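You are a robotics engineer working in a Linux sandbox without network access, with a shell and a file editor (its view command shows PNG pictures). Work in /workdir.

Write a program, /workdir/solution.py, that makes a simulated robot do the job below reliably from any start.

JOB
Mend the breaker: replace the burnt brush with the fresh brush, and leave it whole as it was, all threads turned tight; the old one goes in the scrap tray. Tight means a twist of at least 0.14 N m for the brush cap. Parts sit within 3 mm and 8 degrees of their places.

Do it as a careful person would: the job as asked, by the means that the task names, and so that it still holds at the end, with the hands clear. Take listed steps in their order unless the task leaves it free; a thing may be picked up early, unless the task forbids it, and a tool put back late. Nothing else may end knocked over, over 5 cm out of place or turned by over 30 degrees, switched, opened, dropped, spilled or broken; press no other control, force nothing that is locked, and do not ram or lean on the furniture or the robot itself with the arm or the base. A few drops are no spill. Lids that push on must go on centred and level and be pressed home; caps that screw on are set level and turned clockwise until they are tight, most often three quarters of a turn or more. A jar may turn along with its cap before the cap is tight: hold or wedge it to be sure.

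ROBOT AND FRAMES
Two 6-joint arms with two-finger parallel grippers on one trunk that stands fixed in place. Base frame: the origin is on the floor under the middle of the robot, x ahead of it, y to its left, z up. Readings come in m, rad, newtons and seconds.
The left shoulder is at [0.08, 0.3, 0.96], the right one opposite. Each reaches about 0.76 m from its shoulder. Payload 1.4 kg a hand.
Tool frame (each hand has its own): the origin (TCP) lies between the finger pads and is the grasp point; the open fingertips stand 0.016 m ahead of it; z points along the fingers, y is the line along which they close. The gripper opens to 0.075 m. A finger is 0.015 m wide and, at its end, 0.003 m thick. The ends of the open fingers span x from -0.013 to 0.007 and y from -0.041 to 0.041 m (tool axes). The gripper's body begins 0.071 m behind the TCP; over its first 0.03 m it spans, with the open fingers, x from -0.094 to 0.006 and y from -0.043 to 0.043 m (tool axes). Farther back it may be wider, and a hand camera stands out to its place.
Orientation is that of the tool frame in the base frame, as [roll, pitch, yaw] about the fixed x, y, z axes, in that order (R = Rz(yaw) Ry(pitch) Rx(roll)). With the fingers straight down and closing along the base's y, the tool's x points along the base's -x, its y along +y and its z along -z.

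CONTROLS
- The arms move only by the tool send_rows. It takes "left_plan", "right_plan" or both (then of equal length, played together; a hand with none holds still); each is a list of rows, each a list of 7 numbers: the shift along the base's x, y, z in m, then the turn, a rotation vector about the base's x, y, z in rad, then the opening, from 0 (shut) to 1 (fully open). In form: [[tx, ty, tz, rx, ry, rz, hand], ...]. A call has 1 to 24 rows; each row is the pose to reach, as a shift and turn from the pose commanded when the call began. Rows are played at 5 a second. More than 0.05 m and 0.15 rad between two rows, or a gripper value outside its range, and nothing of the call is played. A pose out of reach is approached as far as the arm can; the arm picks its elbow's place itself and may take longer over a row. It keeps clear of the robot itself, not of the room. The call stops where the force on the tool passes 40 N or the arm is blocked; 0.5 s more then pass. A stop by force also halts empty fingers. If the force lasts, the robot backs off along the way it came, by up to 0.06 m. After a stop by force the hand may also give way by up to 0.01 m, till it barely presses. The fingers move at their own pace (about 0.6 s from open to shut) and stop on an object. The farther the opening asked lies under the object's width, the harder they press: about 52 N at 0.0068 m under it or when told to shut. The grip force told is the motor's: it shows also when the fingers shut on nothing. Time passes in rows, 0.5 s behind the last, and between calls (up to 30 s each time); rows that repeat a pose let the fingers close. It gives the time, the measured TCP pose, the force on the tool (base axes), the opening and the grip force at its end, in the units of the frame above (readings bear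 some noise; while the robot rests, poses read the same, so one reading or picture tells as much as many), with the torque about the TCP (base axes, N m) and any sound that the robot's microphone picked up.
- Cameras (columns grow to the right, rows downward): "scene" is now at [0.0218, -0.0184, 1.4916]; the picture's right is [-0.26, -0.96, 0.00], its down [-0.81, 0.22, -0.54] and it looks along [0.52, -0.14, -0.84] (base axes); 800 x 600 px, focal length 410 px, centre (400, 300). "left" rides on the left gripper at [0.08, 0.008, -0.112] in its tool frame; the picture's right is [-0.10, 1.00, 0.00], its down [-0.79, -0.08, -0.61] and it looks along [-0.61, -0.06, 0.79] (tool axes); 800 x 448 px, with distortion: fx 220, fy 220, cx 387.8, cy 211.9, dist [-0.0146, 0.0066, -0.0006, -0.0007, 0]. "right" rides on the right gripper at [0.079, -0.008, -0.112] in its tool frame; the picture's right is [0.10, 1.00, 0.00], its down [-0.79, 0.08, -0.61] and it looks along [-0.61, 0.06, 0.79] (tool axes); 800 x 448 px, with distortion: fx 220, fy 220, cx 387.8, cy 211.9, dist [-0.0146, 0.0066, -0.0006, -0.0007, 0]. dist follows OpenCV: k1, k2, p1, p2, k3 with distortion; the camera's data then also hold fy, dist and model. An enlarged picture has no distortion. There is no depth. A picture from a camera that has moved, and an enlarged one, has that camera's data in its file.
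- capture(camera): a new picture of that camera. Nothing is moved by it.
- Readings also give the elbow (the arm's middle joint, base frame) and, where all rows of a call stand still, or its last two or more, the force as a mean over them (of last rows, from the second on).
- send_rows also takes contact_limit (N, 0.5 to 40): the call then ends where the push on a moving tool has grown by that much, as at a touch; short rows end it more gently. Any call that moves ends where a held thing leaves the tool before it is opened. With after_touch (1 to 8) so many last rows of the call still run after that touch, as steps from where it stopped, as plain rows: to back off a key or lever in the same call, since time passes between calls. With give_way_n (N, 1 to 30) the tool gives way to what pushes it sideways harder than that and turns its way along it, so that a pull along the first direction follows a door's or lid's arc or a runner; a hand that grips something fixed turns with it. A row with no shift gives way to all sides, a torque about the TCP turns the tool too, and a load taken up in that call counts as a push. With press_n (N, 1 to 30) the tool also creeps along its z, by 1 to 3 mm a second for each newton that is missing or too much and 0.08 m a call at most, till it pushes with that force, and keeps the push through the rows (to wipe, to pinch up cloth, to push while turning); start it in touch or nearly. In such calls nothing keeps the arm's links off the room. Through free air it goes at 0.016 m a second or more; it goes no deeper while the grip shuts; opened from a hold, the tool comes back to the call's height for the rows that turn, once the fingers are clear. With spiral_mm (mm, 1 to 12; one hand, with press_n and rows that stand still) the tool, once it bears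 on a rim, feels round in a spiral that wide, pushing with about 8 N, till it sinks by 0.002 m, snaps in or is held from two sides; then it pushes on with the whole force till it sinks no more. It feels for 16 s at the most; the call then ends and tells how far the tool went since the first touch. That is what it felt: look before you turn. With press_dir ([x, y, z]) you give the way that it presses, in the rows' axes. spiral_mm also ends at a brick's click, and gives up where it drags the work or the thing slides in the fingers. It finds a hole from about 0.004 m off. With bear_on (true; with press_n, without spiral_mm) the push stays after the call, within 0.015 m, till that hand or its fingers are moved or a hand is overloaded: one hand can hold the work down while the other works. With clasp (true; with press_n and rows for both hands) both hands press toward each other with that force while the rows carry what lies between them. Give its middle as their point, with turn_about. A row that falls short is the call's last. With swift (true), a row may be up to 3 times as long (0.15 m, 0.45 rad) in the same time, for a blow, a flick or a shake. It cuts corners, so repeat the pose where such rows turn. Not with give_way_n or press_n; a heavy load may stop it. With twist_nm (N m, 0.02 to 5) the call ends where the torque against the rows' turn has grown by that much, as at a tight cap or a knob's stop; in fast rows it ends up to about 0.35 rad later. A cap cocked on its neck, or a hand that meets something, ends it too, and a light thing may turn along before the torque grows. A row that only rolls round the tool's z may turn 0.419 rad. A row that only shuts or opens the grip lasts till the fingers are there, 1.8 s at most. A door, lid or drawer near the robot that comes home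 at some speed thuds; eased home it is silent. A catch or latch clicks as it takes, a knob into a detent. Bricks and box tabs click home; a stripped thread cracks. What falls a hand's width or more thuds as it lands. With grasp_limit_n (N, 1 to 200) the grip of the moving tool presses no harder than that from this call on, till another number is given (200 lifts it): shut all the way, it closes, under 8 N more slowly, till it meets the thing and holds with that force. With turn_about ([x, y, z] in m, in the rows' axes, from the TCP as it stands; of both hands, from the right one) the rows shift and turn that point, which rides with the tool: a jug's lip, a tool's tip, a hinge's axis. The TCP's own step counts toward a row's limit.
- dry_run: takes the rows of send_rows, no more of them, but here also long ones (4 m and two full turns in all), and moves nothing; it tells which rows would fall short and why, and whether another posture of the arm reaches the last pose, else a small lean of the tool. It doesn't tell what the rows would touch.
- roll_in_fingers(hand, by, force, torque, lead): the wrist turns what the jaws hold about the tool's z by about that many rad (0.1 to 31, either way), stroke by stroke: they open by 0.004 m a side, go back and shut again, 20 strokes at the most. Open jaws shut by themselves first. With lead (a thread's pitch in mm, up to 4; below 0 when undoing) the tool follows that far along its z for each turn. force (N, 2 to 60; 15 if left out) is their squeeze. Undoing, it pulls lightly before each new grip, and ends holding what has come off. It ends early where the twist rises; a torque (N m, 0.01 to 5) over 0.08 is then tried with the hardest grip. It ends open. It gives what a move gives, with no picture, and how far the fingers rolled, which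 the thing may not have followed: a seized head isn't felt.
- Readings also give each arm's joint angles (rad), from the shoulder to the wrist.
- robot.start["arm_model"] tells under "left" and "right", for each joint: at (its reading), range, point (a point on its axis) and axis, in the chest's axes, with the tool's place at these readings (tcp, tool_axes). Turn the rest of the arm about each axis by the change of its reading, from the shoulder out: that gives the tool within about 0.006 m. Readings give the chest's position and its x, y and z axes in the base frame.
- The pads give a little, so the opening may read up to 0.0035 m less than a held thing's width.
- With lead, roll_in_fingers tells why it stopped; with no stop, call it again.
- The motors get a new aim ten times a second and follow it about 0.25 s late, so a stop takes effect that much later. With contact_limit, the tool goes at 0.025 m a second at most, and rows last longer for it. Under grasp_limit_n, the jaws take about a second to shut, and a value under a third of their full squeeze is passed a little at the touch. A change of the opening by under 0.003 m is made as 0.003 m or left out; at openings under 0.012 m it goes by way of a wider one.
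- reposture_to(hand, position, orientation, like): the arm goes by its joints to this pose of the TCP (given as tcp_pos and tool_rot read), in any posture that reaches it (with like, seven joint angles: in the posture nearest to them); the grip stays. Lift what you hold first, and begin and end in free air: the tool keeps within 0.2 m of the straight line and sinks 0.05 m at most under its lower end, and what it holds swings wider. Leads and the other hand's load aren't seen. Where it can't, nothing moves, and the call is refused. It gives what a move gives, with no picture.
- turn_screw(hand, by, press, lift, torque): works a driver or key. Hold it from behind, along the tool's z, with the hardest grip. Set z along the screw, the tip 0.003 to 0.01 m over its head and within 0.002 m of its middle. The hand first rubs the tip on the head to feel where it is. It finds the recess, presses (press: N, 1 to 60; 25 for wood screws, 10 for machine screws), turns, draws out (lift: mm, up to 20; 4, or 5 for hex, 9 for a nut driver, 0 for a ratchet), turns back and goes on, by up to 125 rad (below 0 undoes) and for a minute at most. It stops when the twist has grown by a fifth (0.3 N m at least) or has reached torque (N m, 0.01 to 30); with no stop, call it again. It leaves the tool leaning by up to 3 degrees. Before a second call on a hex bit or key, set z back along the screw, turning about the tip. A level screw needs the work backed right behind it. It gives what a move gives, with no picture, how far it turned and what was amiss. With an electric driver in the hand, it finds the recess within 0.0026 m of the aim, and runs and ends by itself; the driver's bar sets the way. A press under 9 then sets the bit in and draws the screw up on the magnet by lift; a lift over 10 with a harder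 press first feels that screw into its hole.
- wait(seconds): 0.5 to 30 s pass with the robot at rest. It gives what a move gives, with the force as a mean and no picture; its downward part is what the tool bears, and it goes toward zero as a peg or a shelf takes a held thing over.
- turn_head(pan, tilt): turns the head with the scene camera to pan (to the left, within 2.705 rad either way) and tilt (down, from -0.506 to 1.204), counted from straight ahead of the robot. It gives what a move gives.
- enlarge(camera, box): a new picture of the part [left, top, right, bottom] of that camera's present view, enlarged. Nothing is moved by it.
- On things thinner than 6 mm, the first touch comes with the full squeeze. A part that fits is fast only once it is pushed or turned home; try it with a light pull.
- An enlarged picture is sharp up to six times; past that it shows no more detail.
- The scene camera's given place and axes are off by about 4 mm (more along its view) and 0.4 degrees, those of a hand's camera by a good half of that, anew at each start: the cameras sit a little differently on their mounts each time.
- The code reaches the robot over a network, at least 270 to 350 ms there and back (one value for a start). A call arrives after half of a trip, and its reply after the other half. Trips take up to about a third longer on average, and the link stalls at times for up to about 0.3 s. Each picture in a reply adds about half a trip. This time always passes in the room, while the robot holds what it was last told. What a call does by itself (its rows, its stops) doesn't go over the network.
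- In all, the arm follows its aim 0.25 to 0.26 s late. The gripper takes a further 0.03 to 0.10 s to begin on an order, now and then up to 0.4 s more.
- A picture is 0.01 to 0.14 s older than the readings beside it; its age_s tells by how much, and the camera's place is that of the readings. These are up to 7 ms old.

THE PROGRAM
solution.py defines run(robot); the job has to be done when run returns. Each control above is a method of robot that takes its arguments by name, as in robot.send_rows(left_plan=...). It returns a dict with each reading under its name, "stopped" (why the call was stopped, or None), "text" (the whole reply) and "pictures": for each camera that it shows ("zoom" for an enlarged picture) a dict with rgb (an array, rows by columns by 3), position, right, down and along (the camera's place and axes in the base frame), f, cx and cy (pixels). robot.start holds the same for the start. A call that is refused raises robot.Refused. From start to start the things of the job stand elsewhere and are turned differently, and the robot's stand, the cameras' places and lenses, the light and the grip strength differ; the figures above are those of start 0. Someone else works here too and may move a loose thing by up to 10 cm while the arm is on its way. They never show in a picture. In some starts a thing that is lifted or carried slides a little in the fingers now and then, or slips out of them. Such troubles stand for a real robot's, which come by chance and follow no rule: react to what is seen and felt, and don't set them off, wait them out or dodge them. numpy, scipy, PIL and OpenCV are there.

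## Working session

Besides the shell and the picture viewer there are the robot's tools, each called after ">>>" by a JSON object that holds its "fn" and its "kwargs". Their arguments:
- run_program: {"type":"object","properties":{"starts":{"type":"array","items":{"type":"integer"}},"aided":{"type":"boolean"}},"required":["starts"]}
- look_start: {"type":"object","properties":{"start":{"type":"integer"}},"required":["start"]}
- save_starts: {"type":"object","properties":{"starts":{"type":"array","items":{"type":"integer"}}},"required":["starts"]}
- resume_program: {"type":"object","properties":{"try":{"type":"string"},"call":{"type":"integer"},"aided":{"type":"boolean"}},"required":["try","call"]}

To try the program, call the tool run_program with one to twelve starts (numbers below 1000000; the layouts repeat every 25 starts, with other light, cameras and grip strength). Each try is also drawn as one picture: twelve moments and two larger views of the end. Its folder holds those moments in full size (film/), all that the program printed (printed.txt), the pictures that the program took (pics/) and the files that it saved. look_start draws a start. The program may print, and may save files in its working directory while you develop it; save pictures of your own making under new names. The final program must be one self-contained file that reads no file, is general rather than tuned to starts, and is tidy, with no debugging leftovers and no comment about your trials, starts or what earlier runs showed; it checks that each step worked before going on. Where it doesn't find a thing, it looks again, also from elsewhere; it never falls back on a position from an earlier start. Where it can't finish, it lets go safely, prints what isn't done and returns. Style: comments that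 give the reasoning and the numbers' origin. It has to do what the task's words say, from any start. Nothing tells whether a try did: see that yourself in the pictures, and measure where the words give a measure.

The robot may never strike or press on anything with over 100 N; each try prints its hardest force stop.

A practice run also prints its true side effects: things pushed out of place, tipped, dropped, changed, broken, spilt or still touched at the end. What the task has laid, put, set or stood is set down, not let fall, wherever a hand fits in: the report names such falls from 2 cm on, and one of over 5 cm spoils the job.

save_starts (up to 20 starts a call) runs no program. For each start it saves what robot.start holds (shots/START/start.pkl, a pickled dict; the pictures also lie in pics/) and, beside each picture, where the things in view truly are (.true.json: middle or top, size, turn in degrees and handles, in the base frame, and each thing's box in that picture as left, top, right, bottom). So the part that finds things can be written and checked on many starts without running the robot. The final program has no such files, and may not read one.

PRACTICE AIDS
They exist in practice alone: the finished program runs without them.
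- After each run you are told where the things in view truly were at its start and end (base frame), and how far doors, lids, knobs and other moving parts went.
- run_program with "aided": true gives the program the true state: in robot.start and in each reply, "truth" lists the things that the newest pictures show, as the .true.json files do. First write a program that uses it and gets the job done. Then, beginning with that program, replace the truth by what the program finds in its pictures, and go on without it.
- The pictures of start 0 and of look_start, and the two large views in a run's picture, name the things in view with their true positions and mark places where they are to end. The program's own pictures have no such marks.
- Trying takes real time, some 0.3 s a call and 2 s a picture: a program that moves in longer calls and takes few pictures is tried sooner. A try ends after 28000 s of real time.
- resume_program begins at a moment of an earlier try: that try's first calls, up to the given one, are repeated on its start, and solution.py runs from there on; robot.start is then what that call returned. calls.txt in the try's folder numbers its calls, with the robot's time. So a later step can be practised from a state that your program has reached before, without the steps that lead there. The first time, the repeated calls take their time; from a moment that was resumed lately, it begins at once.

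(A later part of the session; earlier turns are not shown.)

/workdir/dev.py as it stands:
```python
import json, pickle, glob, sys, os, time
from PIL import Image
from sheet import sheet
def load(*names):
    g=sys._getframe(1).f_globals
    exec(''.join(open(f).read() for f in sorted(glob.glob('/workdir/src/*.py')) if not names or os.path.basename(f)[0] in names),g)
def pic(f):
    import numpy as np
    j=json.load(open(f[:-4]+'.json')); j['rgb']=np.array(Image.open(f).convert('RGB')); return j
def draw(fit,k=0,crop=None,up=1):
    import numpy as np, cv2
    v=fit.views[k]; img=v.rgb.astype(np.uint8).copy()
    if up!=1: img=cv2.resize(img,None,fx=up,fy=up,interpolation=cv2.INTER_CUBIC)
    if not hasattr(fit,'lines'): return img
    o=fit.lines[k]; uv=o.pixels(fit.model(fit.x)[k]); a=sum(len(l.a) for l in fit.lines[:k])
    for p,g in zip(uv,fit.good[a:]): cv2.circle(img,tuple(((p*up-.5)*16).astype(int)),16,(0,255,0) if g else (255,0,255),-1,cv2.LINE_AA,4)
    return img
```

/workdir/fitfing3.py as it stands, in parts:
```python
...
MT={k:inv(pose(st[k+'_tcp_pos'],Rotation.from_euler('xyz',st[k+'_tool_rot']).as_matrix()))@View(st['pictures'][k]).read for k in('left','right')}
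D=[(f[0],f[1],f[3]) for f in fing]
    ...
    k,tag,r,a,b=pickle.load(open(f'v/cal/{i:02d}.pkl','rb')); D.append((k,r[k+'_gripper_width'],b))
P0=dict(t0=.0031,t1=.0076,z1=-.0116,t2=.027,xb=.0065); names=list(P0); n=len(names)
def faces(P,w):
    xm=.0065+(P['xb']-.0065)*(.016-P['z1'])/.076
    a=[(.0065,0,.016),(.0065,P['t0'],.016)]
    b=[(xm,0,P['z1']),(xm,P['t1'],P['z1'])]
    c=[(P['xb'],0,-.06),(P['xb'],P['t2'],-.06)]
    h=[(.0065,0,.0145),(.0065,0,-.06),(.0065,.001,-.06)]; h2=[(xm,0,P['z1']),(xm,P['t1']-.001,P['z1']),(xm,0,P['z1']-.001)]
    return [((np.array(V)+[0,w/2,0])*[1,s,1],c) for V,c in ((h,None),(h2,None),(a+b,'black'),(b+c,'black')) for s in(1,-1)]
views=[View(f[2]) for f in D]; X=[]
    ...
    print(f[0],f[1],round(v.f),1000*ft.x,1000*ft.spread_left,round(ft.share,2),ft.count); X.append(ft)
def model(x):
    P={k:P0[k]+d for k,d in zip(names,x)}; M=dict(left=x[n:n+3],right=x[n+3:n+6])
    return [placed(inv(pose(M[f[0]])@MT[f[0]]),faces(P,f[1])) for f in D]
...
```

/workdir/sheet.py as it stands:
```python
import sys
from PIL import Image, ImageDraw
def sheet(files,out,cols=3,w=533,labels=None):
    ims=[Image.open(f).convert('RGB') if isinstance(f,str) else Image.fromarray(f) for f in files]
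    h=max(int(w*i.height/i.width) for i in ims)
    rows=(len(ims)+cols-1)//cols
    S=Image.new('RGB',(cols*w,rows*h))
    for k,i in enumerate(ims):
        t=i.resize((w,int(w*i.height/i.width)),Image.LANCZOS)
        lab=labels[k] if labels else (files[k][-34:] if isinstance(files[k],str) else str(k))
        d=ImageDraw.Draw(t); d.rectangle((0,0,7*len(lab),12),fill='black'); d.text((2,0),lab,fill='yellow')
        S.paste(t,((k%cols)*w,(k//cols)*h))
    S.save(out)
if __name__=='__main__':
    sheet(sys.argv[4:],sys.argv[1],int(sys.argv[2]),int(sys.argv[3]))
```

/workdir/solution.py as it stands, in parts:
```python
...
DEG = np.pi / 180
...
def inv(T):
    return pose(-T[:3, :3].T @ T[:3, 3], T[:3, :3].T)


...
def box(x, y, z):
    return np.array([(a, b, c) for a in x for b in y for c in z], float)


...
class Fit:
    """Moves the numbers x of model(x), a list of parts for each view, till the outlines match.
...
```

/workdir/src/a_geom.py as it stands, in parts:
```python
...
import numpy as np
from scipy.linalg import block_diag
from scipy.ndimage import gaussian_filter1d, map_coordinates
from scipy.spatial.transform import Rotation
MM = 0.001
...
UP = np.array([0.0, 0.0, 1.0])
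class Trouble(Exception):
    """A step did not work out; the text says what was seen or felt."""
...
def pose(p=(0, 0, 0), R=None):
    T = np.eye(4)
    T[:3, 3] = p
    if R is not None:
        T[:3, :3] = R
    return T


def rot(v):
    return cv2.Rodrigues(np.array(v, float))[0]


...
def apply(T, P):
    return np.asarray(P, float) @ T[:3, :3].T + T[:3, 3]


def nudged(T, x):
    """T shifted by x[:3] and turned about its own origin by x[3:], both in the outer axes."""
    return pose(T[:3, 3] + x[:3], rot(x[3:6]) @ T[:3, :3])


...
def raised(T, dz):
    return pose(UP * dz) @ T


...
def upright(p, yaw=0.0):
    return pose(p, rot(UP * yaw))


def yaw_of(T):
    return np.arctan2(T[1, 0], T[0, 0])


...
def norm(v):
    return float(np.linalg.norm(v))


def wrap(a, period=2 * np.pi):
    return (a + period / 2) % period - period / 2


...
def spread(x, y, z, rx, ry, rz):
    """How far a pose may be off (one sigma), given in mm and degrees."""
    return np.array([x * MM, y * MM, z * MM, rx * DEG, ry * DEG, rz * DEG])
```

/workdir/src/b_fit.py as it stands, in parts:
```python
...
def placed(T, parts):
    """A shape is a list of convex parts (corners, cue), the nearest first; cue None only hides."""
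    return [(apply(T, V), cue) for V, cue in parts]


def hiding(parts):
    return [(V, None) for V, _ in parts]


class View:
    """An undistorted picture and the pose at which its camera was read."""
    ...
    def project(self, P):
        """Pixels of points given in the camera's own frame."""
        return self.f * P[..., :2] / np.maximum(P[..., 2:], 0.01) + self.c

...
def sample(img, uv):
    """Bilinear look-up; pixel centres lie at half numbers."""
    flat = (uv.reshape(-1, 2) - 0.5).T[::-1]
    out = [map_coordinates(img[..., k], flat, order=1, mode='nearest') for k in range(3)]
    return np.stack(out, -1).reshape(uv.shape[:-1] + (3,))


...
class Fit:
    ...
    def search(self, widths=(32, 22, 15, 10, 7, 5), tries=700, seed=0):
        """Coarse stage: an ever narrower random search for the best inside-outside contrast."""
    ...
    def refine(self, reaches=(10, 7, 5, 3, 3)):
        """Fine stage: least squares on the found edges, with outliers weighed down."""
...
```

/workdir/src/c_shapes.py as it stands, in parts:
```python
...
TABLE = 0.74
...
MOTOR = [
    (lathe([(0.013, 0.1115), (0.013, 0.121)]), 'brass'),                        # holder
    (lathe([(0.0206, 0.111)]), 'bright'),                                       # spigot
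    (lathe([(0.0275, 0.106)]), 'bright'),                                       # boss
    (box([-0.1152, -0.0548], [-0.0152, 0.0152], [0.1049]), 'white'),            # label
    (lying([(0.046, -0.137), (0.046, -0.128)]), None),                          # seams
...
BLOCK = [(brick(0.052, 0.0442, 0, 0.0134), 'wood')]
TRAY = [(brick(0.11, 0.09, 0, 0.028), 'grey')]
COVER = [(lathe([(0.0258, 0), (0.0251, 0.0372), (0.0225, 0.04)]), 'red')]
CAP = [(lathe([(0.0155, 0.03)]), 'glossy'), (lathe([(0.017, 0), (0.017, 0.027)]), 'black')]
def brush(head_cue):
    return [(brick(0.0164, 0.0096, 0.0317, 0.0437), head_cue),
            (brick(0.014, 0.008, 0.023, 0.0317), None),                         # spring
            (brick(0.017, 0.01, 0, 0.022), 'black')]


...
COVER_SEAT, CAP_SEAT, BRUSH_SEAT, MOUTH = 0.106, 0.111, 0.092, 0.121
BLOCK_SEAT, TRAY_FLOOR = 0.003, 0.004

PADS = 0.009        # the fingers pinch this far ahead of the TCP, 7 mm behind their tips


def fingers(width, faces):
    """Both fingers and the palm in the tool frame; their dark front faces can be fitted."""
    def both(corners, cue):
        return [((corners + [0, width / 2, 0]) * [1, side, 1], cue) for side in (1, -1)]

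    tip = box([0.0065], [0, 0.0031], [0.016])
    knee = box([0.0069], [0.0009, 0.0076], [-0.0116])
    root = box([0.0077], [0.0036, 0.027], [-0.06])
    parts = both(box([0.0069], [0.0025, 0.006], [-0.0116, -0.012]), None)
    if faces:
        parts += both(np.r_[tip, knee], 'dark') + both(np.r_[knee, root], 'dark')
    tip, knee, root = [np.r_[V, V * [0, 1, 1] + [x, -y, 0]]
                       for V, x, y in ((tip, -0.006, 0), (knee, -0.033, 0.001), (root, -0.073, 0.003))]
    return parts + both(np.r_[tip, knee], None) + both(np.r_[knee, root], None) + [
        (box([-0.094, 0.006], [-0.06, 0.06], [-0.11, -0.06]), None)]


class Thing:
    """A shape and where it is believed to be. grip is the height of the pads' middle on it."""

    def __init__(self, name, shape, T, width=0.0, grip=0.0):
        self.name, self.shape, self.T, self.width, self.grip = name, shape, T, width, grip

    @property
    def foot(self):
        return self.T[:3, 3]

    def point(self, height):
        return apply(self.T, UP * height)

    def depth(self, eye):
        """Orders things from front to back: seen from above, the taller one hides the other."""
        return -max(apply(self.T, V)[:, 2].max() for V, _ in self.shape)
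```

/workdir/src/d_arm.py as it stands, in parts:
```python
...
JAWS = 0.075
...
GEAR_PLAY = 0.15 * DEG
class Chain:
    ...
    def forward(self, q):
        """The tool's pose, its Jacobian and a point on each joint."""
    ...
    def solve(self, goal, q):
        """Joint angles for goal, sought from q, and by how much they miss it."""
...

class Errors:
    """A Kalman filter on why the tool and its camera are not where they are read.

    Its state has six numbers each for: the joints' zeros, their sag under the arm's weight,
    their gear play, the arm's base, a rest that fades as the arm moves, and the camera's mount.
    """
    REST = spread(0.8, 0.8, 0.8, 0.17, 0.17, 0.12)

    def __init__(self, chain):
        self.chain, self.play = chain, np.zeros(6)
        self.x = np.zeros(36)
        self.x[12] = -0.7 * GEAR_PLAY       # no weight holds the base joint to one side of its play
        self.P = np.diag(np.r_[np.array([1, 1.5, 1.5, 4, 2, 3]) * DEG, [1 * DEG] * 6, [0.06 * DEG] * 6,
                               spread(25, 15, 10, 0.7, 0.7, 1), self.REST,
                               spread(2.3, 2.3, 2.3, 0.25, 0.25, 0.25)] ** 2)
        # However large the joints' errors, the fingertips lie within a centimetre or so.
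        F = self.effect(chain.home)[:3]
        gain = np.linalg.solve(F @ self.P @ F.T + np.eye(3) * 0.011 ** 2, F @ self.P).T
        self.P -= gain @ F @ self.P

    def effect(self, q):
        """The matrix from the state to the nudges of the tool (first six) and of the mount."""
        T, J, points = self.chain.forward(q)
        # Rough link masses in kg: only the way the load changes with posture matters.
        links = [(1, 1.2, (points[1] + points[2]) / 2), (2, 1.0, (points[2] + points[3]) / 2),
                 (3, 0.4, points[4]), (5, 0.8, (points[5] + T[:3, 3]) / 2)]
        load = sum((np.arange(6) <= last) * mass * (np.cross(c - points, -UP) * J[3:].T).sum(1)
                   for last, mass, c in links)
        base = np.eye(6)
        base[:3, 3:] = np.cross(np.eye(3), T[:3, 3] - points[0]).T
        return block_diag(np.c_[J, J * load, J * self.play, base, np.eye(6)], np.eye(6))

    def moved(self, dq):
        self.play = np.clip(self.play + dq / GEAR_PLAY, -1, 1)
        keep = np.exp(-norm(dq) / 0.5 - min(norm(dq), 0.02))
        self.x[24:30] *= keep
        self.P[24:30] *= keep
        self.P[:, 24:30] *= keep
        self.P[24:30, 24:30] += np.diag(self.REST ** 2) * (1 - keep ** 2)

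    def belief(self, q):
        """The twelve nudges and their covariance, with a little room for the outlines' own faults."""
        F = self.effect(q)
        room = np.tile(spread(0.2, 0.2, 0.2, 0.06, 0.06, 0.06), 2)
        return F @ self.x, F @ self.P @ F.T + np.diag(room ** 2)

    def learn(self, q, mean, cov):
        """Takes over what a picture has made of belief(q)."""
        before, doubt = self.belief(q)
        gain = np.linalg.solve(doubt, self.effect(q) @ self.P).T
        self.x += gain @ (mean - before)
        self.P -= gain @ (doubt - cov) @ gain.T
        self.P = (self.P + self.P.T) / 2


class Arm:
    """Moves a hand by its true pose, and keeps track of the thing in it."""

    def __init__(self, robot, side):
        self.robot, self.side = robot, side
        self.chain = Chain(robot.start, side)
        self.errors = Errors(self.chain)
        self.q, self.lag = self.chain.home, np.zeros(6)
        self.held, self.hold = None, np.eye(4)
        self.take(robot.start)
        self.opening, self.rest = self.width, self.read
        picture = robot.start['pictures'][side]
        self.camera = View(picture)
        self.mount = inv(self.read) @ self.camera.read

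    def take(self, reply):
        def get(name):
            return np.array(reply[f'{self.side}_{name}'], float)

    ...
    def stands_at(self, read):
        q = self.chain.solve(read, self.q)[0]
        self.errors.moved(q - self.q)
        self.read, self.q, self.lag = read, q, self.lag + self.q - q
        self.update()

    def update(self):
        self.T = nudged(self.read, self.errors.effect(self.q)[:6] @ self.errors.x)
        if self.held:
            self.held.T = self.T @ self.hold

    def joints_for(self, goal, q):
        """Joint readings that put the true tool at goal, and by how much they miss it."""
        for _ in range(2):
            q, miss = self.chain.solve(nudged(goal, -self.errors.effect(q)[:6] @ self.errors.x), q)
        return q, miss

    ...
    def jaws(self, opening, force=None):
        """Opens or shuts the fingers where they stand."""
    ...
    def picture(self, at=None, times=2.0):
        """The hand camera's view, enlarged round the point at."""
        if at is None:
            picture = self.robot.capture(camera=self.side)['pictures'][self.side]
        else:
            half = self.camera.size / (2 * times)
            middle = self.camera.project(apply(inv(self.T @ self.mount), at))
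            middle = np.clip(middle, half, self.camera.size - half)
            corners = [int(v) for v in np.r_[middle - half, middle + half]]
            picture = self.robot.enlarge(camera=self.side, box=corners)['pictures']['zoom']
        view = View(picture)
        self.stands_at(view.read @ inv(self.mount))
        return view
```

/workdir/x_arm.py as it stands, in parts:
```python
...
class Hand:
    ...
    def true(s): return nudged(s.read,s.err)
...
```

```bash
cd /workdir && python3 - <<'E'
s=open('fitfing3.py').read()
s=s.replace("P0=dict(t0=.0031,t1=.0076,z1=-.0116,t2=.027,xb=.0065)","P0=dict(t0=.0029,t1=.0076,z1=-.0104,t2=.0285,xb=.006)")
s=s.replace("def model(x):","""for a,b in ((0,3),(5,8),(0,2),(5,7)):
    ft=Fit([views[a],views[b]],lambda x:[placed(inv(pose(x)@MT[D[i][0]]),faces(P0,D[i][1])) for i in(a,b)],[.0025]*3).search((20,14,10,7,5,4)).refine((6,4,3,3)); print(D[a][0],1000*ft.x,1000*ft.spread_left,ft.share)
def model(x):""")
open('fitfing3.py','w').write(s)
E
python3 fitfing3.py
```

```text
left 0.075 876 [-0.28 -1.65 -3.89] [0.15 0.04 0.48] 0.96 96
left 0.05 876 [-0.33 -1.61 -3.33] [0.22 0.04 0.54] 0.95 124
left 0.0321 876 [-0.29 -1.6  -3.32] [0.38 0.05 0.85] 0.96 133
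left 0.0161 876 [-1.26 -1.74 -1.37] [0.42 0.04 0.83] 0.95 126
left 0.0 876 [ 0.16 -1.59 -1.38] [1.15 0.1  1.88] 0.57 70
right 0.075 877 [-4.05 -1.59  2.8 ] [0.11 0.04 0.39] 0.95 87
right 0.05 877 [-4.08 -1.58  3.03] [0.14 0.03 0.38] 0.96 129
right 0.0331 877 [-4.01 -1.58  3.06] [0.19 0.03 0.44] 0.96 135
right 0.0169 877 [-4.46 -1.53  3.72] [0.28 0.04 0.57] 0.95 127
right 0.0 877 [ 1.74 -2.26 -3.55] [1.03 0.13 1.68] 0.8 94
left 0.06 437 [-0.94 -1.65 -2.11] [0.11 0.07 0.17] 0.79 99
left 0.06 437 [-0.76 -1.77 -2.23] [0.39 0.1  1.15] 0.98 45
left 0.06 437 [-0.95 -1.66 -2.06] [0.41 0.07 1.11] 0.97 84
left 0.06 436 [-0.69 -1.78 -2.39] [0.36 0.1  0.99] 0.96 45
right 0.0597 437 [-3.5  -1.7   1.52] [0.33 0.08 0.94] 0.99 76
right 0.0597 437 [-3.45 -1.65  1.54] [0.35 0.1  1.01] 0.98 60
right 0.0597 436 [-3.49 -1.64  1.51] [0.32 0.1  0.94] 0.98 47
right 0.0597 436 [-3.35 -1.71  1.2 ] [0.34 0.1  0.97] 1.0 46
right 0.0597 437 [-3.25 -1.62  0.84] [0.37 0.1  1.07] 0.98 51
left [-0.59 -1.67 -2.73] [0.1  0.02 0.22] 0.9695652173913043
right [-4.12 -1.58  3.05] [0.07 0.02 0.17] 0.9644444444444444
left [-0.55 -1.65 -2.89] [0.11 0.03 0.29] 0.9785407725321889
right [-4.18 -1.57  3.42] [0.07 0.02 0.2 ] 0.9475982532751092
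{'t0': 0.0029, 't1': 0.0076, 'z1': -0.0103, 't2': 0.0285, 'xb': 0.006} [-0.72 -1.66 -2.45 -4.11 -1.58  3.12] 0.8309549945115258 [0.06 0.07 0.2  0.13 0.16 0.08 0.02 0.15 0.1  0.02 0.19]
```

View /workdir/v/a.png

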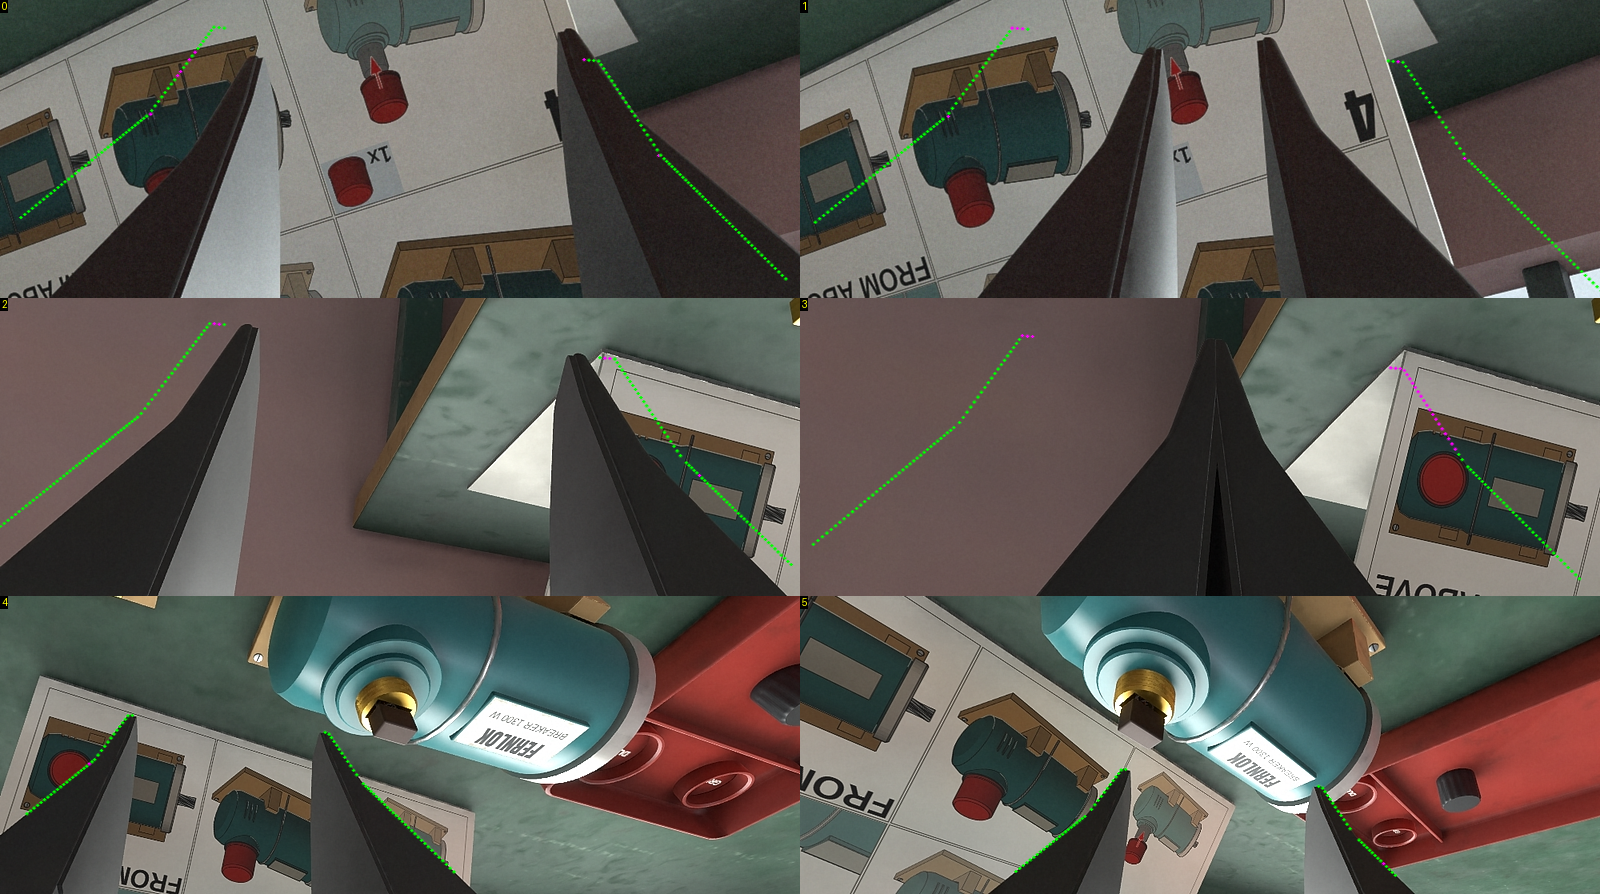

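```bash
cd /workdir && cat > col.py <<'E'
from dev import *; load('a','b','c')
np.set_printoptions(precision=2,suppress=True,linewidth=220)
for s in range(20):
    st=pickle.load(open(f'shots/{s}/start.pkl','rb')); v=View(st['pictures']['scene']); tr={t['name']:t for t in json.load(open(glob.glob(f'shots/{s}/pics/*scene.true.json')[0]))['things']}
    S=upright(tr['brush cover']['centre'][:2]+[.74],-81*DEG); T=upright(tr['scrap tray']['centre'][:2]+[.74],tr['scrap tray']['yaw']*DEG)
    def c(F,P):
        l=sample(v.log,v.project(apply(inv(v.read)@F,P))); return np.median(np.c_[l[:,0]-l[:,1],l[:,2]-l[:,1],l[:,1]],0)
    g=lambda x,y,z:box(np.linspace(*x,5),np.linspace(*y,5),[z])
    t=c(S,g((-.18,.2),(-.19,-.1),0))
    print(s,'table',t,'t2',c(S,g((.18,.22),(-.05,.05),0))-t,'teal',c(S,g((-.1,-.03),(-.035,-.025),.09))-t,'cover',c(S,g((-.01,.01),(-.01,.01),.146))-t,'rtray',c(S,g((-.3,-.26),(-.15,-.05),0))-t,'wood',c(S,g((.12,.16),(.002,.01),.013))-t,'tray',c(T,g((-.03,.03),(-.02,.02),.004))-t,'floor',c(S,g((.27,.3),(-.15,-.05),0))-t)
E
python3 col.py
```

```text
0 table [-0.16 -0.14  4.68] t2 [-0.02 -0.01 -0.02] teal [-0.2   0.16 -0.05] cover [0.78 0.08 0.29] rtray [ 0.81  0.07 -0.09] wood [ 0.37 -0.16  0.27] tray [0.15 0.13 0.39] floor [ 0.25  0.07 -0.59]
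1 table [-0.11 -0.16  4.6 ] t2 [-0.01 -0.01  0.21] teal [-0.3   0.14 -0.07] cover [0.74 0.07 0.31] rtray [ 0.85  0.05 -0.33] wood [ 0.31 -0.13  0.4 ] tray [0.14 0.12 0.66] floor [ 0.2   0.07 -0.52]
2 table [-0.15 -0.15  4.78] t2 [-0.01  0.   -0.01] teal [-0.14  0.11  0.04] cover [0.61 0.1  0.35] rtray [ 0.71  0.08 -0.13] wood [ 0.34 -0.15  0.38] tray [0.13 0.13 0.51] floor [ 0.26  0.03 -0.7 ]
3 table [-0.17 -0.12  4.7 ] t2 [-0.01 -0.01  0.04] teal [-0.17  0.11 -0.18] cover [0.56 0.09 0.49] rtray [ 0.71  0.07 -0.08] wood [ 0.32 -0.13  0.04] tray [0.15 0.12 0.12] floor [ 0.25  0.04 -0.57]
4 table [-0.19 -0.09  4.91] t2 [-0.01 -0.02 -0.12] teal [-0.22  0.11 -0.07] cover [0.35 0.09 0.48] rtray [0.55 0.08 0.2 ] wood [ 0.35 -0.16  0.17] tray [0.14 0.11 0.25] floor [ 0.26  0.01 -0.92]
5 table [-0.2 -0.1  4.4] t2 [-0.02 -0.02 -0.09] teal [-0.18  0.15  0.21] cover [ 1.07  0.05 -0.05] rtray [ 0.89  0.04 -0.29] wood [ 0.38 -0.18  0.28] tray [0.15 0.13 0.37] floor [ 0.24  0.07 -0.24]
6 table [-0.14 -0.19  4.9 ] t2 [0.02 0.01 0.12] teal [-0.21  0.14 -0.3 ] cover [0.39 0.13 0.42] rtray [ 0.77  0.07 -0.24] wood [ 0.34 -0.11  0.32] tray [0.15 0.15 0.59] floor [ 0.25  0.07 -0.89]
7 table [-0.15 -0.13  4.36] t2 [-0.02 -0.02  0.14] teal [-0.29  0.14 -0.08] cover [0.94 0.05 0.18] rtray [ 0.76  0.06 -0.08] wood [ 0.3  -0.09 -0.05] tray [0.15 0.11 0.32] floor [ 0.22  0.07 -0.35]
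8 table [-0.16 -0.15  4.7 ] t2 [-0.01 -0.   -0.19] teal [-0.16  0.15 -0.03] cover [0.61 0.08 0.43] rtray [ 0.72  0.06 -0.01] wood [ 0.35 -0.16  0.27] tray [0.15 0.12 0.26] floor [ 0.21  0.08 -0.52]
9 table [-0.15 -0.21  4.57] t2 [-0.02 -0.01  0.09] teal [-0.11  0.15  0.05] cover [0.48 0.11 0.63] rtray [0.71 0.06 0.02] wood [ 0.34 -0.13  0.42] tray [0.15 0.12 0.41] floor [ 0.23  0.09 -0.53]
10 table [-0.13 -0.17  4.77] t2 [ 0.02  0.01 -0.06] teal [-0.19  0.15 -0.25] cover [0.31 0.12 0.64] rtray [ 0.89  0.05 -0.5 ] wood [ 0.35 -0.14  0.19] tray [0.16 0.12 0.33] floor [ 0.22  0.08 -0.67]
11 table [-0.17 -0.1   4.8 ] t2 [-0.02 -0.    0.18] teal [-0.27  0.12 -0.09] cover [0.62 0.09 0.33] rtray [ 0.66  0.08 -0.13] wood [ 0.34 -0.14  0.44] tray [0.14 0.12 0.69] floor [ 0.21  0.06 -0.46]
12 table [-0.12 -0.15  5.07] t2 [0.03 0.01 0.2 ] teal [-0.32  0.12 -0.27] cover [0.16 0.13 0.45] rtray [ 0.86  0.04 -0.56] wood [ 0.17 -0.03  0.44] tray [0.13 0.14 0.47] floor [ 0.2   0.07 -1.07]
13 table [-0.18 -0.12  5.05] t2 [-0.02 -0.01  0.05] teal [-0.26  0.12 -0.07] cover [0.28 0.1  0.43] rtray [0.52 0.09 0.19] wood [ 0.23 -0.13  0.34] tray [0.17 0.12 0.54] floor [ 0.23  0.04 -0.76]
14 table [-0.16 -0.1   5.02] t2 [0.03 0.01 0.13] teal [-0.21  0.11 -0.32] cover [0.27 0.09 0.45] rtray [ 0.7   0.07 -0.13] wood [ 0.32 -0.12  0.32] tray [0.16 0.12 0.39] floor [ 0.27  0.02 -0.94]
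15 table [-0.15 -0.17  4.77] t2 [ 0.01 -0.    0.17] teal [-0.19  0.16 -0.09] cover [0.46 0.11 0.45] rtray [ 0.83  0.05 -0.24] wood [ 0.34 -0.13  0.45] tray [0.15 0.13 0.3 ] floor [ 0.23  0.09 -0.64]
16 table [-0.16 -0.12  4.68] t2 [ 0.01  0.   -0.08] teal [-0.25  0.14 -0.41] cover [0.47 0.1  0.51] rtray [0.72 0.07 0.05] wood [ 0.32 -0.09 -0.58] tray [0.15 0.12 0.37] floor [ 0.25  0.07 -0.83]
17 table [-0.2  -0.08  4.79] t2 [-0.01 -0.01 -0.05] teal [-0.17  0.12 -0.18] cover [0.65 0.09 0.34] rtray [0.64 0.09 0.11] wood [ 0.36 -0.17  0.22] tray [0.15 0.11 0.69] floor [ 0.24  0.05 -0.75]
18 table [-0.15 -0.13  4.67] t2 [0.04 0.01 0.18] teal [-0.18  0.16 -0.19] cover [0.33 0.1  0.72] rtray [ 0.94  0.03 -0.56] wood [ 0.34 -0.1   0.23] tray [0.16 0.12 0.35] floor [ 0.23  0.09 -0.71]
19 table [-0.15 -0.13  4.69] t2 [-0.03 -0.02  0.  ] teal [-0.16  0.13 -0.05] cover [0.42 0.11 0.62] rtray [ 0.82  0.07 -0.01] wood [ 0.39 -0.19  0.36] tray [0.16 0.14 0.24] floor [ 0.27  0.05 -0.81]
```

```bash
cd /workdir && python3 - <<'E'
s=open('src/c_shapes.py').read()
a=s.index('PADS = 0.009'); b=s.index('class Thing')
s=s[:a]+'''PADS = 0.009        # the fingers pinch this far ahead of the TCP, 7 mm behind their tips
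# Sections of a finger in the tool frame, measured from its pad: tip, knee and root.
FINGER = [box([0.0065, -0.006], [0, 0.0029], [0.016]), box([0.0063, -0.033], [0, 0.0076], [-0.0103]),
          box([0.006, -0.073], [0, 0.0285], [-0.06])]
PALM = box([-0.094, 0.006], [-0.065, 0.065], [-0.11, -0.06])
HAND_CAMERA = box([0.055, 0.11], [-0.03, 0.03], [-0.135, -0.09])


def both_fingers(corners, width):
    return [(corners + [0, width / 2, 0]) * [1, side, 1] for side in (1, -1)]


def hand_shape(width):
    tip, knee, root = FINGER
    return [(V, None) for V in both_fingers(np.r_[tip, knee], width)
            + both_fingers(np.r_[knee, root], width) + [PALM]]


def finger_edges(width):
    """The outer edges of the fingers' front faces; the inner edges shine, so they are hidden."""
    tip, knee, root = [V[:2] for V in FINGER]
    inner = np.array([tip[0] - UP * 1.5 * MM, root[0], root[0] + [0, MM, 0]])
    seam = np.array([knee[0], knee[1] - [0, MM, 0], knee[0] - UP * MM])
    parts = [(inner, None), (seam, None), (np.r_[tip, knee], 'black'), (np.r_[knee, root], 'black')]
    return [(V, cue) for corners, cue in parts for V in both_fingers(corners, width)]


def hand_points(width):
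    """Points all over the hand, for keeping it clear of things."""
    tip, knee, root = FINGER
    finger = np.vstack([a + (b - a) * t for a, b in ((tip, knee), (knee, root)) for t in (0, 0.33, 0.67)])
    solids = [box(*np.linspace(V.min(0), V.max(0), n).T) for V, n in ((PALM, 5), (HAND_CAMERA, 3))]
    return np.vstack(both_fingers(finger, width) + solids)


class Thing:
    """A shape and where it is believed to be.

    Loose parts also have their width between the jaws and the height at which they are pinched.
    """

    def __init__(self, name, shape, T, width=0.0, grip=0.0, is_round=False):
        self.name, self.shape, self.T = name, shape, T
        self.width, self.grip, self.is_round = width, grip, is_round
        self.low = np.array([V.min(0) for V, _ in shape])
        self.high = np.array([V.max(0) for V, _ in shape])
        self.height = self.high[:, 2].max()
        self.corners = box(*np.c_[self.low.min(0), self.high.max(0)])

    def point(self, height=0.0):
        return apply(self.T, UP * height)

    def top(self):
        return apply(self.T, self.corners)[:, 2].max()

    def distance(self, P):
        """How near the points P come to the boxes round its parts."""
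        P = apply(inv(self.T), P)[:, None]
        return np.linalg.norm(np.maximum(np.maximum(self.low - P, P - self.high), 0), axis=2).min()


'''
open('src/c_shapes.py','w').write(s)

s=open('src/d_arm.py').read()
a=s.index('class Errors'); b=s.index('class Arm')
s=s[:a]+'''class Errors:
    """A Kalman filter on why the tool is not where it is read.

    Its state has six numbers each for the joints' zeros, their sag under the arm's weight, their
    gear play, the arm's base, and a rest that fades as the arm moves on.
    """
    REST = spread(0.8, 0.8, 0.8, 0.17, 0.17, 0.12)

    def __init__(self, chain):
        self.chain, self.play = chain, np.zeros(6)
        self.x = np.zeros(30)
        self.x[12] = -0.8 * GEAR_PLAY       # no weight holds the base joint to one side of its play
        self.P = np.diag(np.r_[np.array([1, 1.5, 1.5, 4, 2, 3]) * DEG, [1 * DEG] * 6, [0.06 * DEG] * 6,
                               spread(25, 15, 10, 0.7, 0.7, 1), self.REST] ** 2)
        # However large the joints' errors, the fingertips lie within a centimetre or so.
        F = self.effect(chain.home)[:3]
        self.P -= self.P @ F.T @ np.linalg.solve(F @ self.P @ F.T + np.eye(3) * 0.011 ** 2, F @ self.P)

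    def effect(self, q):
        """The matrix from the state to the nudge from the read to the true tool."""
        T, J, points = self.chain.forward(q)
        # Rough link masses in kg: only the way the load changes with posture matters.
        links = [(1, 1.2, (points[1] + points[2]) / 2), (2, 1.0, (points[2] + points[3]) / 2),
                 (3, 0.4, points[4]), (5, 0.8, (points[5] + T[:3, 3]) / 2)]
        load = sum((np.arange(6) <= last) * mass * ((c - points)[:, 0] * J[4] - (c - points)[:, 1] * J[3])
                   for last, mass, c in links)
        base = np.eye(6)
        base[:3, 3:] = np.cross(np.eye(3), T[:3, 3] - points[0]).T
        return np.c_[J, J * load, J * self.play, base, np.eye(6)]

    def moved(self, dq):
        self.play = np.clip(self.play + dq / GEAR_PLAY, -1, 1)
        keep = np.r_[np.ones(24), [np.exp(-norm(dq) / 0.5 - min(norm(dq), 0.02))] * 6]
        self.x *= keep
        self.P *= np.outer(keep, keep)
        self.P[24:, 24:] += np.diag(self.REST ** 2 * (1 - keep[24:] ** 2))

    def belief(self, q):
        """The nudge and its covariance, with a little room for the outlines' own faults."""
        F = self.effect(q)
        return F @ self.x, F @ self.P @ F.T + np.diag(spread(0.2, 0.2, 0.2, 0.06, 0.06, 0.06) ** 2)

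    def learn(self, q, mean, cov):
        """Takes over what a picture has made of belief(q)."""
        before, doubt = self.belief(q)
        gain = np.linalg.solve(doubt, self.effect(q) @ self.P).T
        self.x += gain @ (mean - before)
        self.P -= gain @ (doubt - cov) @ gain.T
        self.P = (self.P + self.P.T) / 2


'''+s[b:]
s=s.replace("self.errors.effect(self.q)[:6] @","self.errors.effect(self.q) @").replace("-self.errors.effect(q)[:6] @","-self.errors.effect(q) @")
s=s.replace('''        self.opening, self.rest = self.width, self.read
        picture = robot.start['pictures'][side]
        self.camera = View(picture)
        self.mount = inv(self.read) @ self.camera.read
''','''        self.opening, self.sign = self.width, 1 if side == 'left' else -1
        self.lens = View(robot.start['pictures'][side])
        self.given_mount = self.mount = inv(self.read) @ self.lens.read
        self.knows_itself = False
''')
s=s.replace("self.camera.","self.lens.").replace("self.stands_at(view.read @ inv(self.mount))","self.stands_at(view.read @ inv(self.given_mount))")
s=s.rstrip('\n')+'''

    def find_fingers(self):
        """Finds how the camera really sits on the hand; two openings give the fingers' distance."""
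        views, edges = [], []
        for opening in (0.02, JAWS):
            self.jaws(opening)
            views.append(self.picture(apply(self.T, UP * -0.005), 3.6))
            edges.append(finger_edges(self.width))
        fit = Fit(views, lambda x: [placed(inv(pose(x) @ self.given_mount), e) for e in edges], [2.5 * MM] * 3)
        if fit.search((20, 14, 10, 7, 5, 4)).refine((6, 4, 3, 3)).share < 0.7:
            return False
        self.mount = pose(fit.x) @ self.given_mount
        return True


'''
open('src/d_arm.py','w').write(s)
s=open('src/a_geom.py').read().replace("from scipy.linalg import block_diag\n","")
open('src/a_geom.py','w').write(s)
E
cat > src/e_look.py <<'E'
# ---------------------------------------------------------------- looking with a hand's camera

class Sight:
    """One picture, fitted with the tool's pose and the poses of the loose things.

    loose maps things to their spread; a held thing's is in tool axes, about the pads.
    Things that are neither loose nor fixed only hide what lies behind them.
    """

    def __init__(self, arm, view, things, fixed, loose):
        self.arm, self.fixed, self.loose = arm, fixed, loose
        self.mean, cov = arm.errors.belief(arm.q)
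        self.root = np.linalg.cholesky(cov)
        self.hand = Thing('hand', hand_shape(arm.width), arm.T)
        # Seen from above, the taller of two things hides the other.
        others = sorted((t for t in things if t is not arm.held), key=lambda t: -t.top())
        self.order = [t for t in (arm.held, self.hand) if t] + others
        self.owner = np.concatenate([[k] * len(t.shape) for k, t in enumerate(self.order)])
        self.fit = Fit([view], self.model, np.ones(6 + 6 * len(loose)))

    def poses(self, u):
        arm = self.arm
        tool = nudged(arm.read, self.mean + self.root @ u[:6])
        found = {self.hand: tool, arm.held: tool @ arm.hold}
        for (thing, sigma), x in zip(self.loose.items(), u[6:].reshape(-1, 6)):
            if thing is arm.held:
                found[thing] = tool @ nudged(pose(UP * PADS), sigma * x) @ pose(UP * -PADS) @ arm.hold
            else:
                found[thing] = nudged(thing.T, sigma * x)
        return found

    def model(self, u):
        found = self.poses(u)
        back, parts = inv(found[self.hand] @ self.arm.mount), []
        for thing in self.order:
            shape = thing.shape if thing in self.fixed or thing in self.loose else hiding(thing.shape)
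            parts += placed(back @ found.get(thing, thing.T), shape)
        return [parts]

    def tally(self, thing):
        """How many points of a thing's outline are in view, and the share that found an edge."""
        if not self.fit.count:
            return 0, 0.0
        good = self.fit.good[self.owner[self.fit.lines[0].part] == self.order.index(thing)]
        return len(good), float(good.mean()) if len(good) else 0.0

    def sound(self):
        """A right fit finds about nine tenths of each outline, a wrong one under half."""
        count, share = self.tally(self.fixed[0])
        if count >= 60 and share < 0.62 or count < 60 and not self.loose:
            return False
        return all(count >= 10 and share >= 0.6 for count, share in map(self.tally, self.loose))

    def accept(self):
        arm, u = self.arm, self.fit.x
        found = self.poses(u)
        arm.errors.learn(arm.q, self.mean + self.root @ u[:6],
                         self.root @ self.fit.cov[:6, :6] @ self.root.T)
        for thing in self.loose:
            thing.T = found[thing]
        if arm.held:
            arm.hold = inv(found[self.hand]) @ found[arm.held]
        arm.update()


E
cat > src/f_bench.py <<'E'
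# ---------------------------------------------------------------- the bench, from the head's camera

class TopView:
    """The head camera's picture laid flat on the table, with its colours taken against the mat's."""
    CELL, CORNER, CELLS = 0.0025, np.array([0.15, -0.5]), (240, 440)

    def __init__(self, view, camera):
        self.view, self.camera = view, camera
        self.xy = self.CORNER + self.CELL * np.moveaxis(np.indices(self.CELLS), 0, -1)
        self.mat = np.zeros(2)
        tint = self.tint(0.0)[:120]
        green = (tint[..., 0] < -0.06) & (tint[..., 0] > -0.27) & (tint[..., 1] < -0.05)
        if green.sum() < 500:
            raise Trouble('the green mat is not in view')
        self.mat = np.median(tint[green], axis=0)

    def tint(self, height):
        """log(R/G) and log(B/G) of what stands that high over each cell, less the mat's."""
        P = np.dstack([self.xy, np.full(self.CELLS, TABLE + height)])
        uv = self.view.project(apply(inv(self.camera), P))
        log = sample(self.view.log, uv)
        tint = log[..., [0, 2]] - log[..., [1]] - self.mat
        return np.where(((uv > 0) & (uv < self.view.size)).all(2)[..., None], tint, 9.0)

    def mask(self, colour, height):
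        """Against the mat grey reads (0.15, 0.12), teal (-0.2, 0.13), wood (0.33, -0.14), red over 0.3."""
        r, b = np.moveaxis(self.tint(height), -1, 0)
        return {'mat': (abs(r) < 0.09) & (abs(b) < 0.075),
                'teal': (r < -0.07) & (b > 0.05),
                'wood': (r > 0.1) & (b < 0.02) & (r - b > 0.16),
                'grey': (r > 0.06) & (r < 0.26) & (b > 0.055) & (b < 0.3),
                'red': (r > 0.14) & (b > -0.02) & (b < 0.3)}[colour]

    def patches(self, colour, height, length, width, most=3):
        """The best places (score, pose) of a rectangle of that colour with none of it round about."""
        mask = self.mask(colour, height).astype(np.float32)
        n = int((length / 2 + 0.035) / self.CELL)
        grid = self.CELL * np.moveaxis(np.indices((2 * n + 1,) * 2) - n, 0, -1)
        yaws = np.arange(0, 180, 10) * DEG if length > width else [0.0]
        scores = []
        for yaw in yaws:
            out = (abs(grid @ rot(UP * yaw)[:2, :2]) - [length / 2, width / 2]).max(2)
            inside, ring = out <= 0, (out > 0.004) & (out < 0.016)
            scores.append(cv2.filter2D(mask, -1, inside / inside.sum() - ring / ring.sum()))
        best, which, found = np.max(scores, 0), np.argmax(scores, 0), []
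        for _ in range(most):
            cell = np.unravel_index(best.argmax(), best.shape)
            if best[cell] > 0.15:
                found.append(upright([*self.xy[cell], TABLE], yaws[which[cell]]))
            best[np.linalg.norm(self.xy - self.xy[cell], axis=2) < width] = -1
        return found


class Bench:
    """What stands where on the table."""
    # The plate that carries the arms, as it shows in the head camera's picture.
    PLATE = Thing('robot', [(box([-0.3, 0.16], [-0.4, 0.4], [0.7, 0.865]), None)], np.eye(4))

    def __init__(self, robot):
        self.robot = robot
        nowhere = pose([5, 0, 0])
        self.motor = Thing('motor', MOTOR, nowhere)
        self.block = Thing('block', BLOCK, nowhere)
        self.tray = Thing('scrap tray', TRAY, nowhere)
        # The grips keep the fingertips 2 mm or more over whatever the part sits in.
        self.cover = Thing('cover', COVER, nowhere, 0.0505, 0.019, is_round=True)
        self.cap = Thing('cap', CAP, nowhere, 0.0335, 0.015, is_round=True)
        self.burnt = Thing('burnt brush', brush('glossy'), nowhere, 0.0165, 0.041)
        self.fresh = Thing('fresh brush', brush('brass'), nowhere, 0.0165, 0.041)
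        self.things = [self.motor, self.block, self.tray, self.cover, self.cap, self.burnt, self.fresh]
        self.fault = np.zeros(6)        # of the head camera's given pose

    def seat(self, height):
        return raised(self.motor.T, height)

    def face(self, pan, tilt):
        self.robot.turn_head(pan=float(pan), tilt=float(tilt))

    def overview(self):
        self.view = View(self.robot.capture(camera='scene')['pictures']['scene'])
        self.top = TopView(self.view, nudged(self.view.read, self.fault))
        return self.top

    def close_up(self, point, times):
        half = self.view.size / (2 * times)
        middle = np.clip(self.view.project(apply(inv(self.view.read), point)), half, self.view.size - half)
        corners = [int(v) for v in np.r_[middle - half, middle + half]]
        return View(self.robot.enlarge(camera='scene', box=corners)['pictures']['zoom'])

    def fit(self, view, shape, T, sigma, camera_sigma=1e-7, front=()):
        """The share of the outline that fits near T, the pose, and the camera's fault."""
        hiders = [part for thing in front for part in placed(thing.T, hiding(thing.shape))]

        def model(x):
            return [placed(inv(nudged(view.read, self.fault + x[6:])), hiders + placed(nudged(T, x), shape))]

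        fit = Fit([view], model, np.r_[sigma + 1e-7, camera_sigma * np.ones(6)])
        fit.search(view.f / 0.8 * np.array([12, 8, 5.5, 4, 3]) * MM, tries=400).refine()
        return fit.share * (fit.count > 15), nudged(T, fit.x), self.fault + fit.x[6:]

    def find_motor(self):
        shape = placed(pose(UP * COVER_SEAT), COVER) + MOTOR[2:]
        for T in self.top.patches('teal', 0.065, 0.17, 0.09):
            view = self.close_up(T[:3, 3] + UP * 0.06, 3.5)
            # The teal housing's middle lies 45 mm behind the holder, one way or the other.
            share, T, fault = max((self.fit(view, shape, T @ upright([0, 0, 0], flip) @ pose([0.045, 0, 0]),
                                            spread(8, 8, 0, 0, 0, 6), spread(4, 4, 5, 0.4, 0.4, 0.4))
                                   for flip in (0, np.pi)), key=lambda found: found[0])
            if share > 0.6:
                self.motor.T, self.fault = T, fault
                self.cover.T, self.cap.T, self.burnt.T = map(self.seat, (COVER_SEAT, CAP_SEAT, BRUSH_SEAT))
                return True
        return False

    def find(self, thing, shape, colour, height):
        """Finds the block or the tray; both are so near square that either way round is tried."""
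        size = thing.high[0] - thing.low[0]
        for T in self.top.patches(colour, height, *size[:2], most=4):
            if self.motor.distance(T[None, :3, 3]) < 0.02:
                continue
            view = self.close_up(T[:3, 3], 5.0)
            share, T, _ = max((self.fit(view, shape, T @ upright([0, 0, 0], turn), spread(5, 5, 0, 0, 0, 10),
                                        front=[self.motor] * (thing is self.block))
                               for turn in (0, np.pi / 2)), key=lambda found: found[0])
            if share > 0.6:
                thing.T = T
                return True
        return False

    def find_tray(self):
        return self.find(self.tray, TRAY, 'grey', 0.02)

    def find_block(self):
        found = self.find(self.block, placed(pose(UP * BLOCK_SEAT), self.fresh.shape) + BLOCK, 'wood', 0.01)
        self.fresh.T = raised(self.block.T, BLOCK_SEAT)
        return found

    def survey(self):
        """Looks the table over, from further head poses if something is missing."""
        for pan, tilt in ((0.1, 1.1), (0.45, 1.0), (-0.3, 1.0), (0.1, 0.85)):
            self.face(pan, tilt)
            self.overview()
            if self.find_motor() and self.find_block() and self.find_tray():
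                return
        raise Trouble('the motor, the fresh brush and the scrap tray are not all in view')

    def room(self, P, but=()):
        """How near the points P come to anything that stands on the table, or to the robot."""
        return min(t.distance(P) for t in self.things + [self.PLATE] if t not in but)

    def free_spots(self, radius):
        """Places on a centimetre grid with bare mat that far round, the nearest to the holder first."""
        bare = cv2.medianBlur(self.top.mask('mat', 0.0).astype(np.uint8), 5)
        clear = cv2.distanceTransform(np.pad(bare, 1), cv2.DIST_L2, 5)[1:-1, 1:-1] * self.top.CELL
        spots = self.top.xy[::4, ::4][clear[::4, ::4] >= radius]
        spots = spots[np.argsort(np.linalg.norm(spots - self.motor.point()[:2], axis=1))]
        return [upright([x, y, TABLE]) for x, y in spots]


E
cat > t_sur.py <<'E'
from dev import *; load('a','b','c','d','e','f')
np.set_printoptions(precision=1,suppress=True,linewidth=220)
class R:
    def __init__(s,st): s.start=st; s.n=0
    def turn_head(s,**k): pass
    def capture(s,camera): return s.start
    def enlarge(s,camera,box):
        s.n+=1; p=dict(s.start['pictures']['scene']); l,t,r,b=box; k=800/(r-l)
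        p['rgb']=cv2.warpAffine(p['rgb'],np.array([[k,0,-l*k+(k-1)/2],[0,k,-t*k+(k-1)/2]]),(800,600),flags=cv2.INTER_CUBIC); p['f']*=k; p['cx']=(p['cx']-l)*k; p['cy']=(p['cy']-t)*k
        return {'pictures':{'zoom':p}}
ims=[]
for s in range(20):
    st=pickle.load(open(f'shots/{s}/start.pkl','rb')); tr={t['name']:t for t in json.load(open(glob.glob(f'shots/{s}/pics/*scene.true.json')[0]))['things']}
    r=R(st); b=Bench(r); t=time.time(); b.overview(); ok=b.find_motor(),b.find_block(),b.find_tray()
    e=lambda th,n:np.r_[1000*(th.point()[:2]-tr[n]['centre'][:2]),wrap(yaw_of(th.T)/DEG-tr[n]['yaw'],180)]
    print(s,ok,r.n,e(b.motor,'brush cover'),e(b.block,'fresh brush'),e(b.tray,'scrap tray'),len(b.free_spots(.065)),len(b.free_spots(.05)),round(time.time()-t,1))
    if s in(0,5,12,13,16,3):
        im=np.zeros((240,440,3),np.uint8)
        for c,col in dict(mat=(0,120,0),teal=(0,200,255),red=(255,0,0),wood=(255,200,0),grey=(200,200,200)).items(): im[b.top.mask(c,0)]=col
        ims.append(im[::-1,::-1].copy())
sheet(ims,'v/a.png',3,530)
E
python3 t_sur.py
```

```text
0 (True, False, False) 7 [-12.2   1.    0.1] [4565.   80.   81.] [4712.   63.   75.] 2 63 2.7
1 (True, False, False) 6 [ 0.7 -1.1  0.6] [4515.  -20.   81.] [4678.   16.   81.] 107 202 2.2
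2 (True, False, False) 7 [-11.   -3.3   0.6] [4515.   80.   81.] [4649.   75.   84.] 67 175 2.2
3 (False, False, False) 11 [4557. -155.   81.] [4515.  -20.   81.] [4693. -156.   46.] 158 310 3.9
4 (True, False, False) 7 [-14.2   2.8   0.2] [4465.   30.   81.] [4595.   39.   52.] 136 250 2.6
5 (True, False, False) 6 [-3.1 -5.1  0.7] [4515.   80.   81.] [4680.  104.   76.] 92 182 2.2
6 (True, False, False) 6 [-14.5   6.2   0.4] [4515.  130.   81.] [4676.   61.  -76.] 82 211 2.1
7 (True, False, False) 7 [-5.6  0.4  0.2] [4515.  130.   81.] [4670.  149.   73.] 106 236 2.7
8 (True, False, False) 6 [-10.6  -6.2   0.2] [4465.   30.   81.] [4573.   35.   26.] 156 297 2.2
9 (True, False, False) 6 [-9.4 -2.3 -0.1] [4515.  180.   81.] [4679.  138.  -19.] 76 254 2.4
10 (False, False, False) 11 [4557.  -55.   81.] [4515.   80.   81.] [4709.  -47.   51.] 127 269 4.5
11 (True, False, False) 6 [-17.6   0.3   0.3] [4515.  130.   81.] [4686.   73.   24.] 84 245 2.3
12 (True, False, False) 6 [-7.6 -3.1  0.3] [4515.  180.   81.] [4665.  226.   27.] 109 290 2.3
13 (True, False, False) 7 [ -3.7 -11.7   0.5] [4515.   80.   81.] [4656.   73.   69.] 75 241 2.7
14 (True, False, False) 6 [-18.2   3.3   0.1] [4515.   30.   81.] [4677.   37.   58.] 93 164 2.0
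15 (True, False, False) 6 [-12.1  -4.2   0.1] [4515.   80.   81.] [4667.    8.  -88.] 89 245 1.9
16 (True, False, False) 7 [-2.7  1.6  0.3] [4515.   30.   81.] [4623.   19.  -14.] 108 240 2.6
17 (True, False, False) 6 [-7.9  1.5  0.8] [4515.  -20.   81.] [4649.  -55.  -27.] 91 225 2.3
18 (False, False, False) 11 [4557.  -55.   81.] [4515.   80.   81.] [4660.   38.   89.] 60 189 4.5
19 (False, False, False) 11 [4557.   45.   81.] [4515.  180.   81.] [4663.  216.   48.] 106 267 4.3
```

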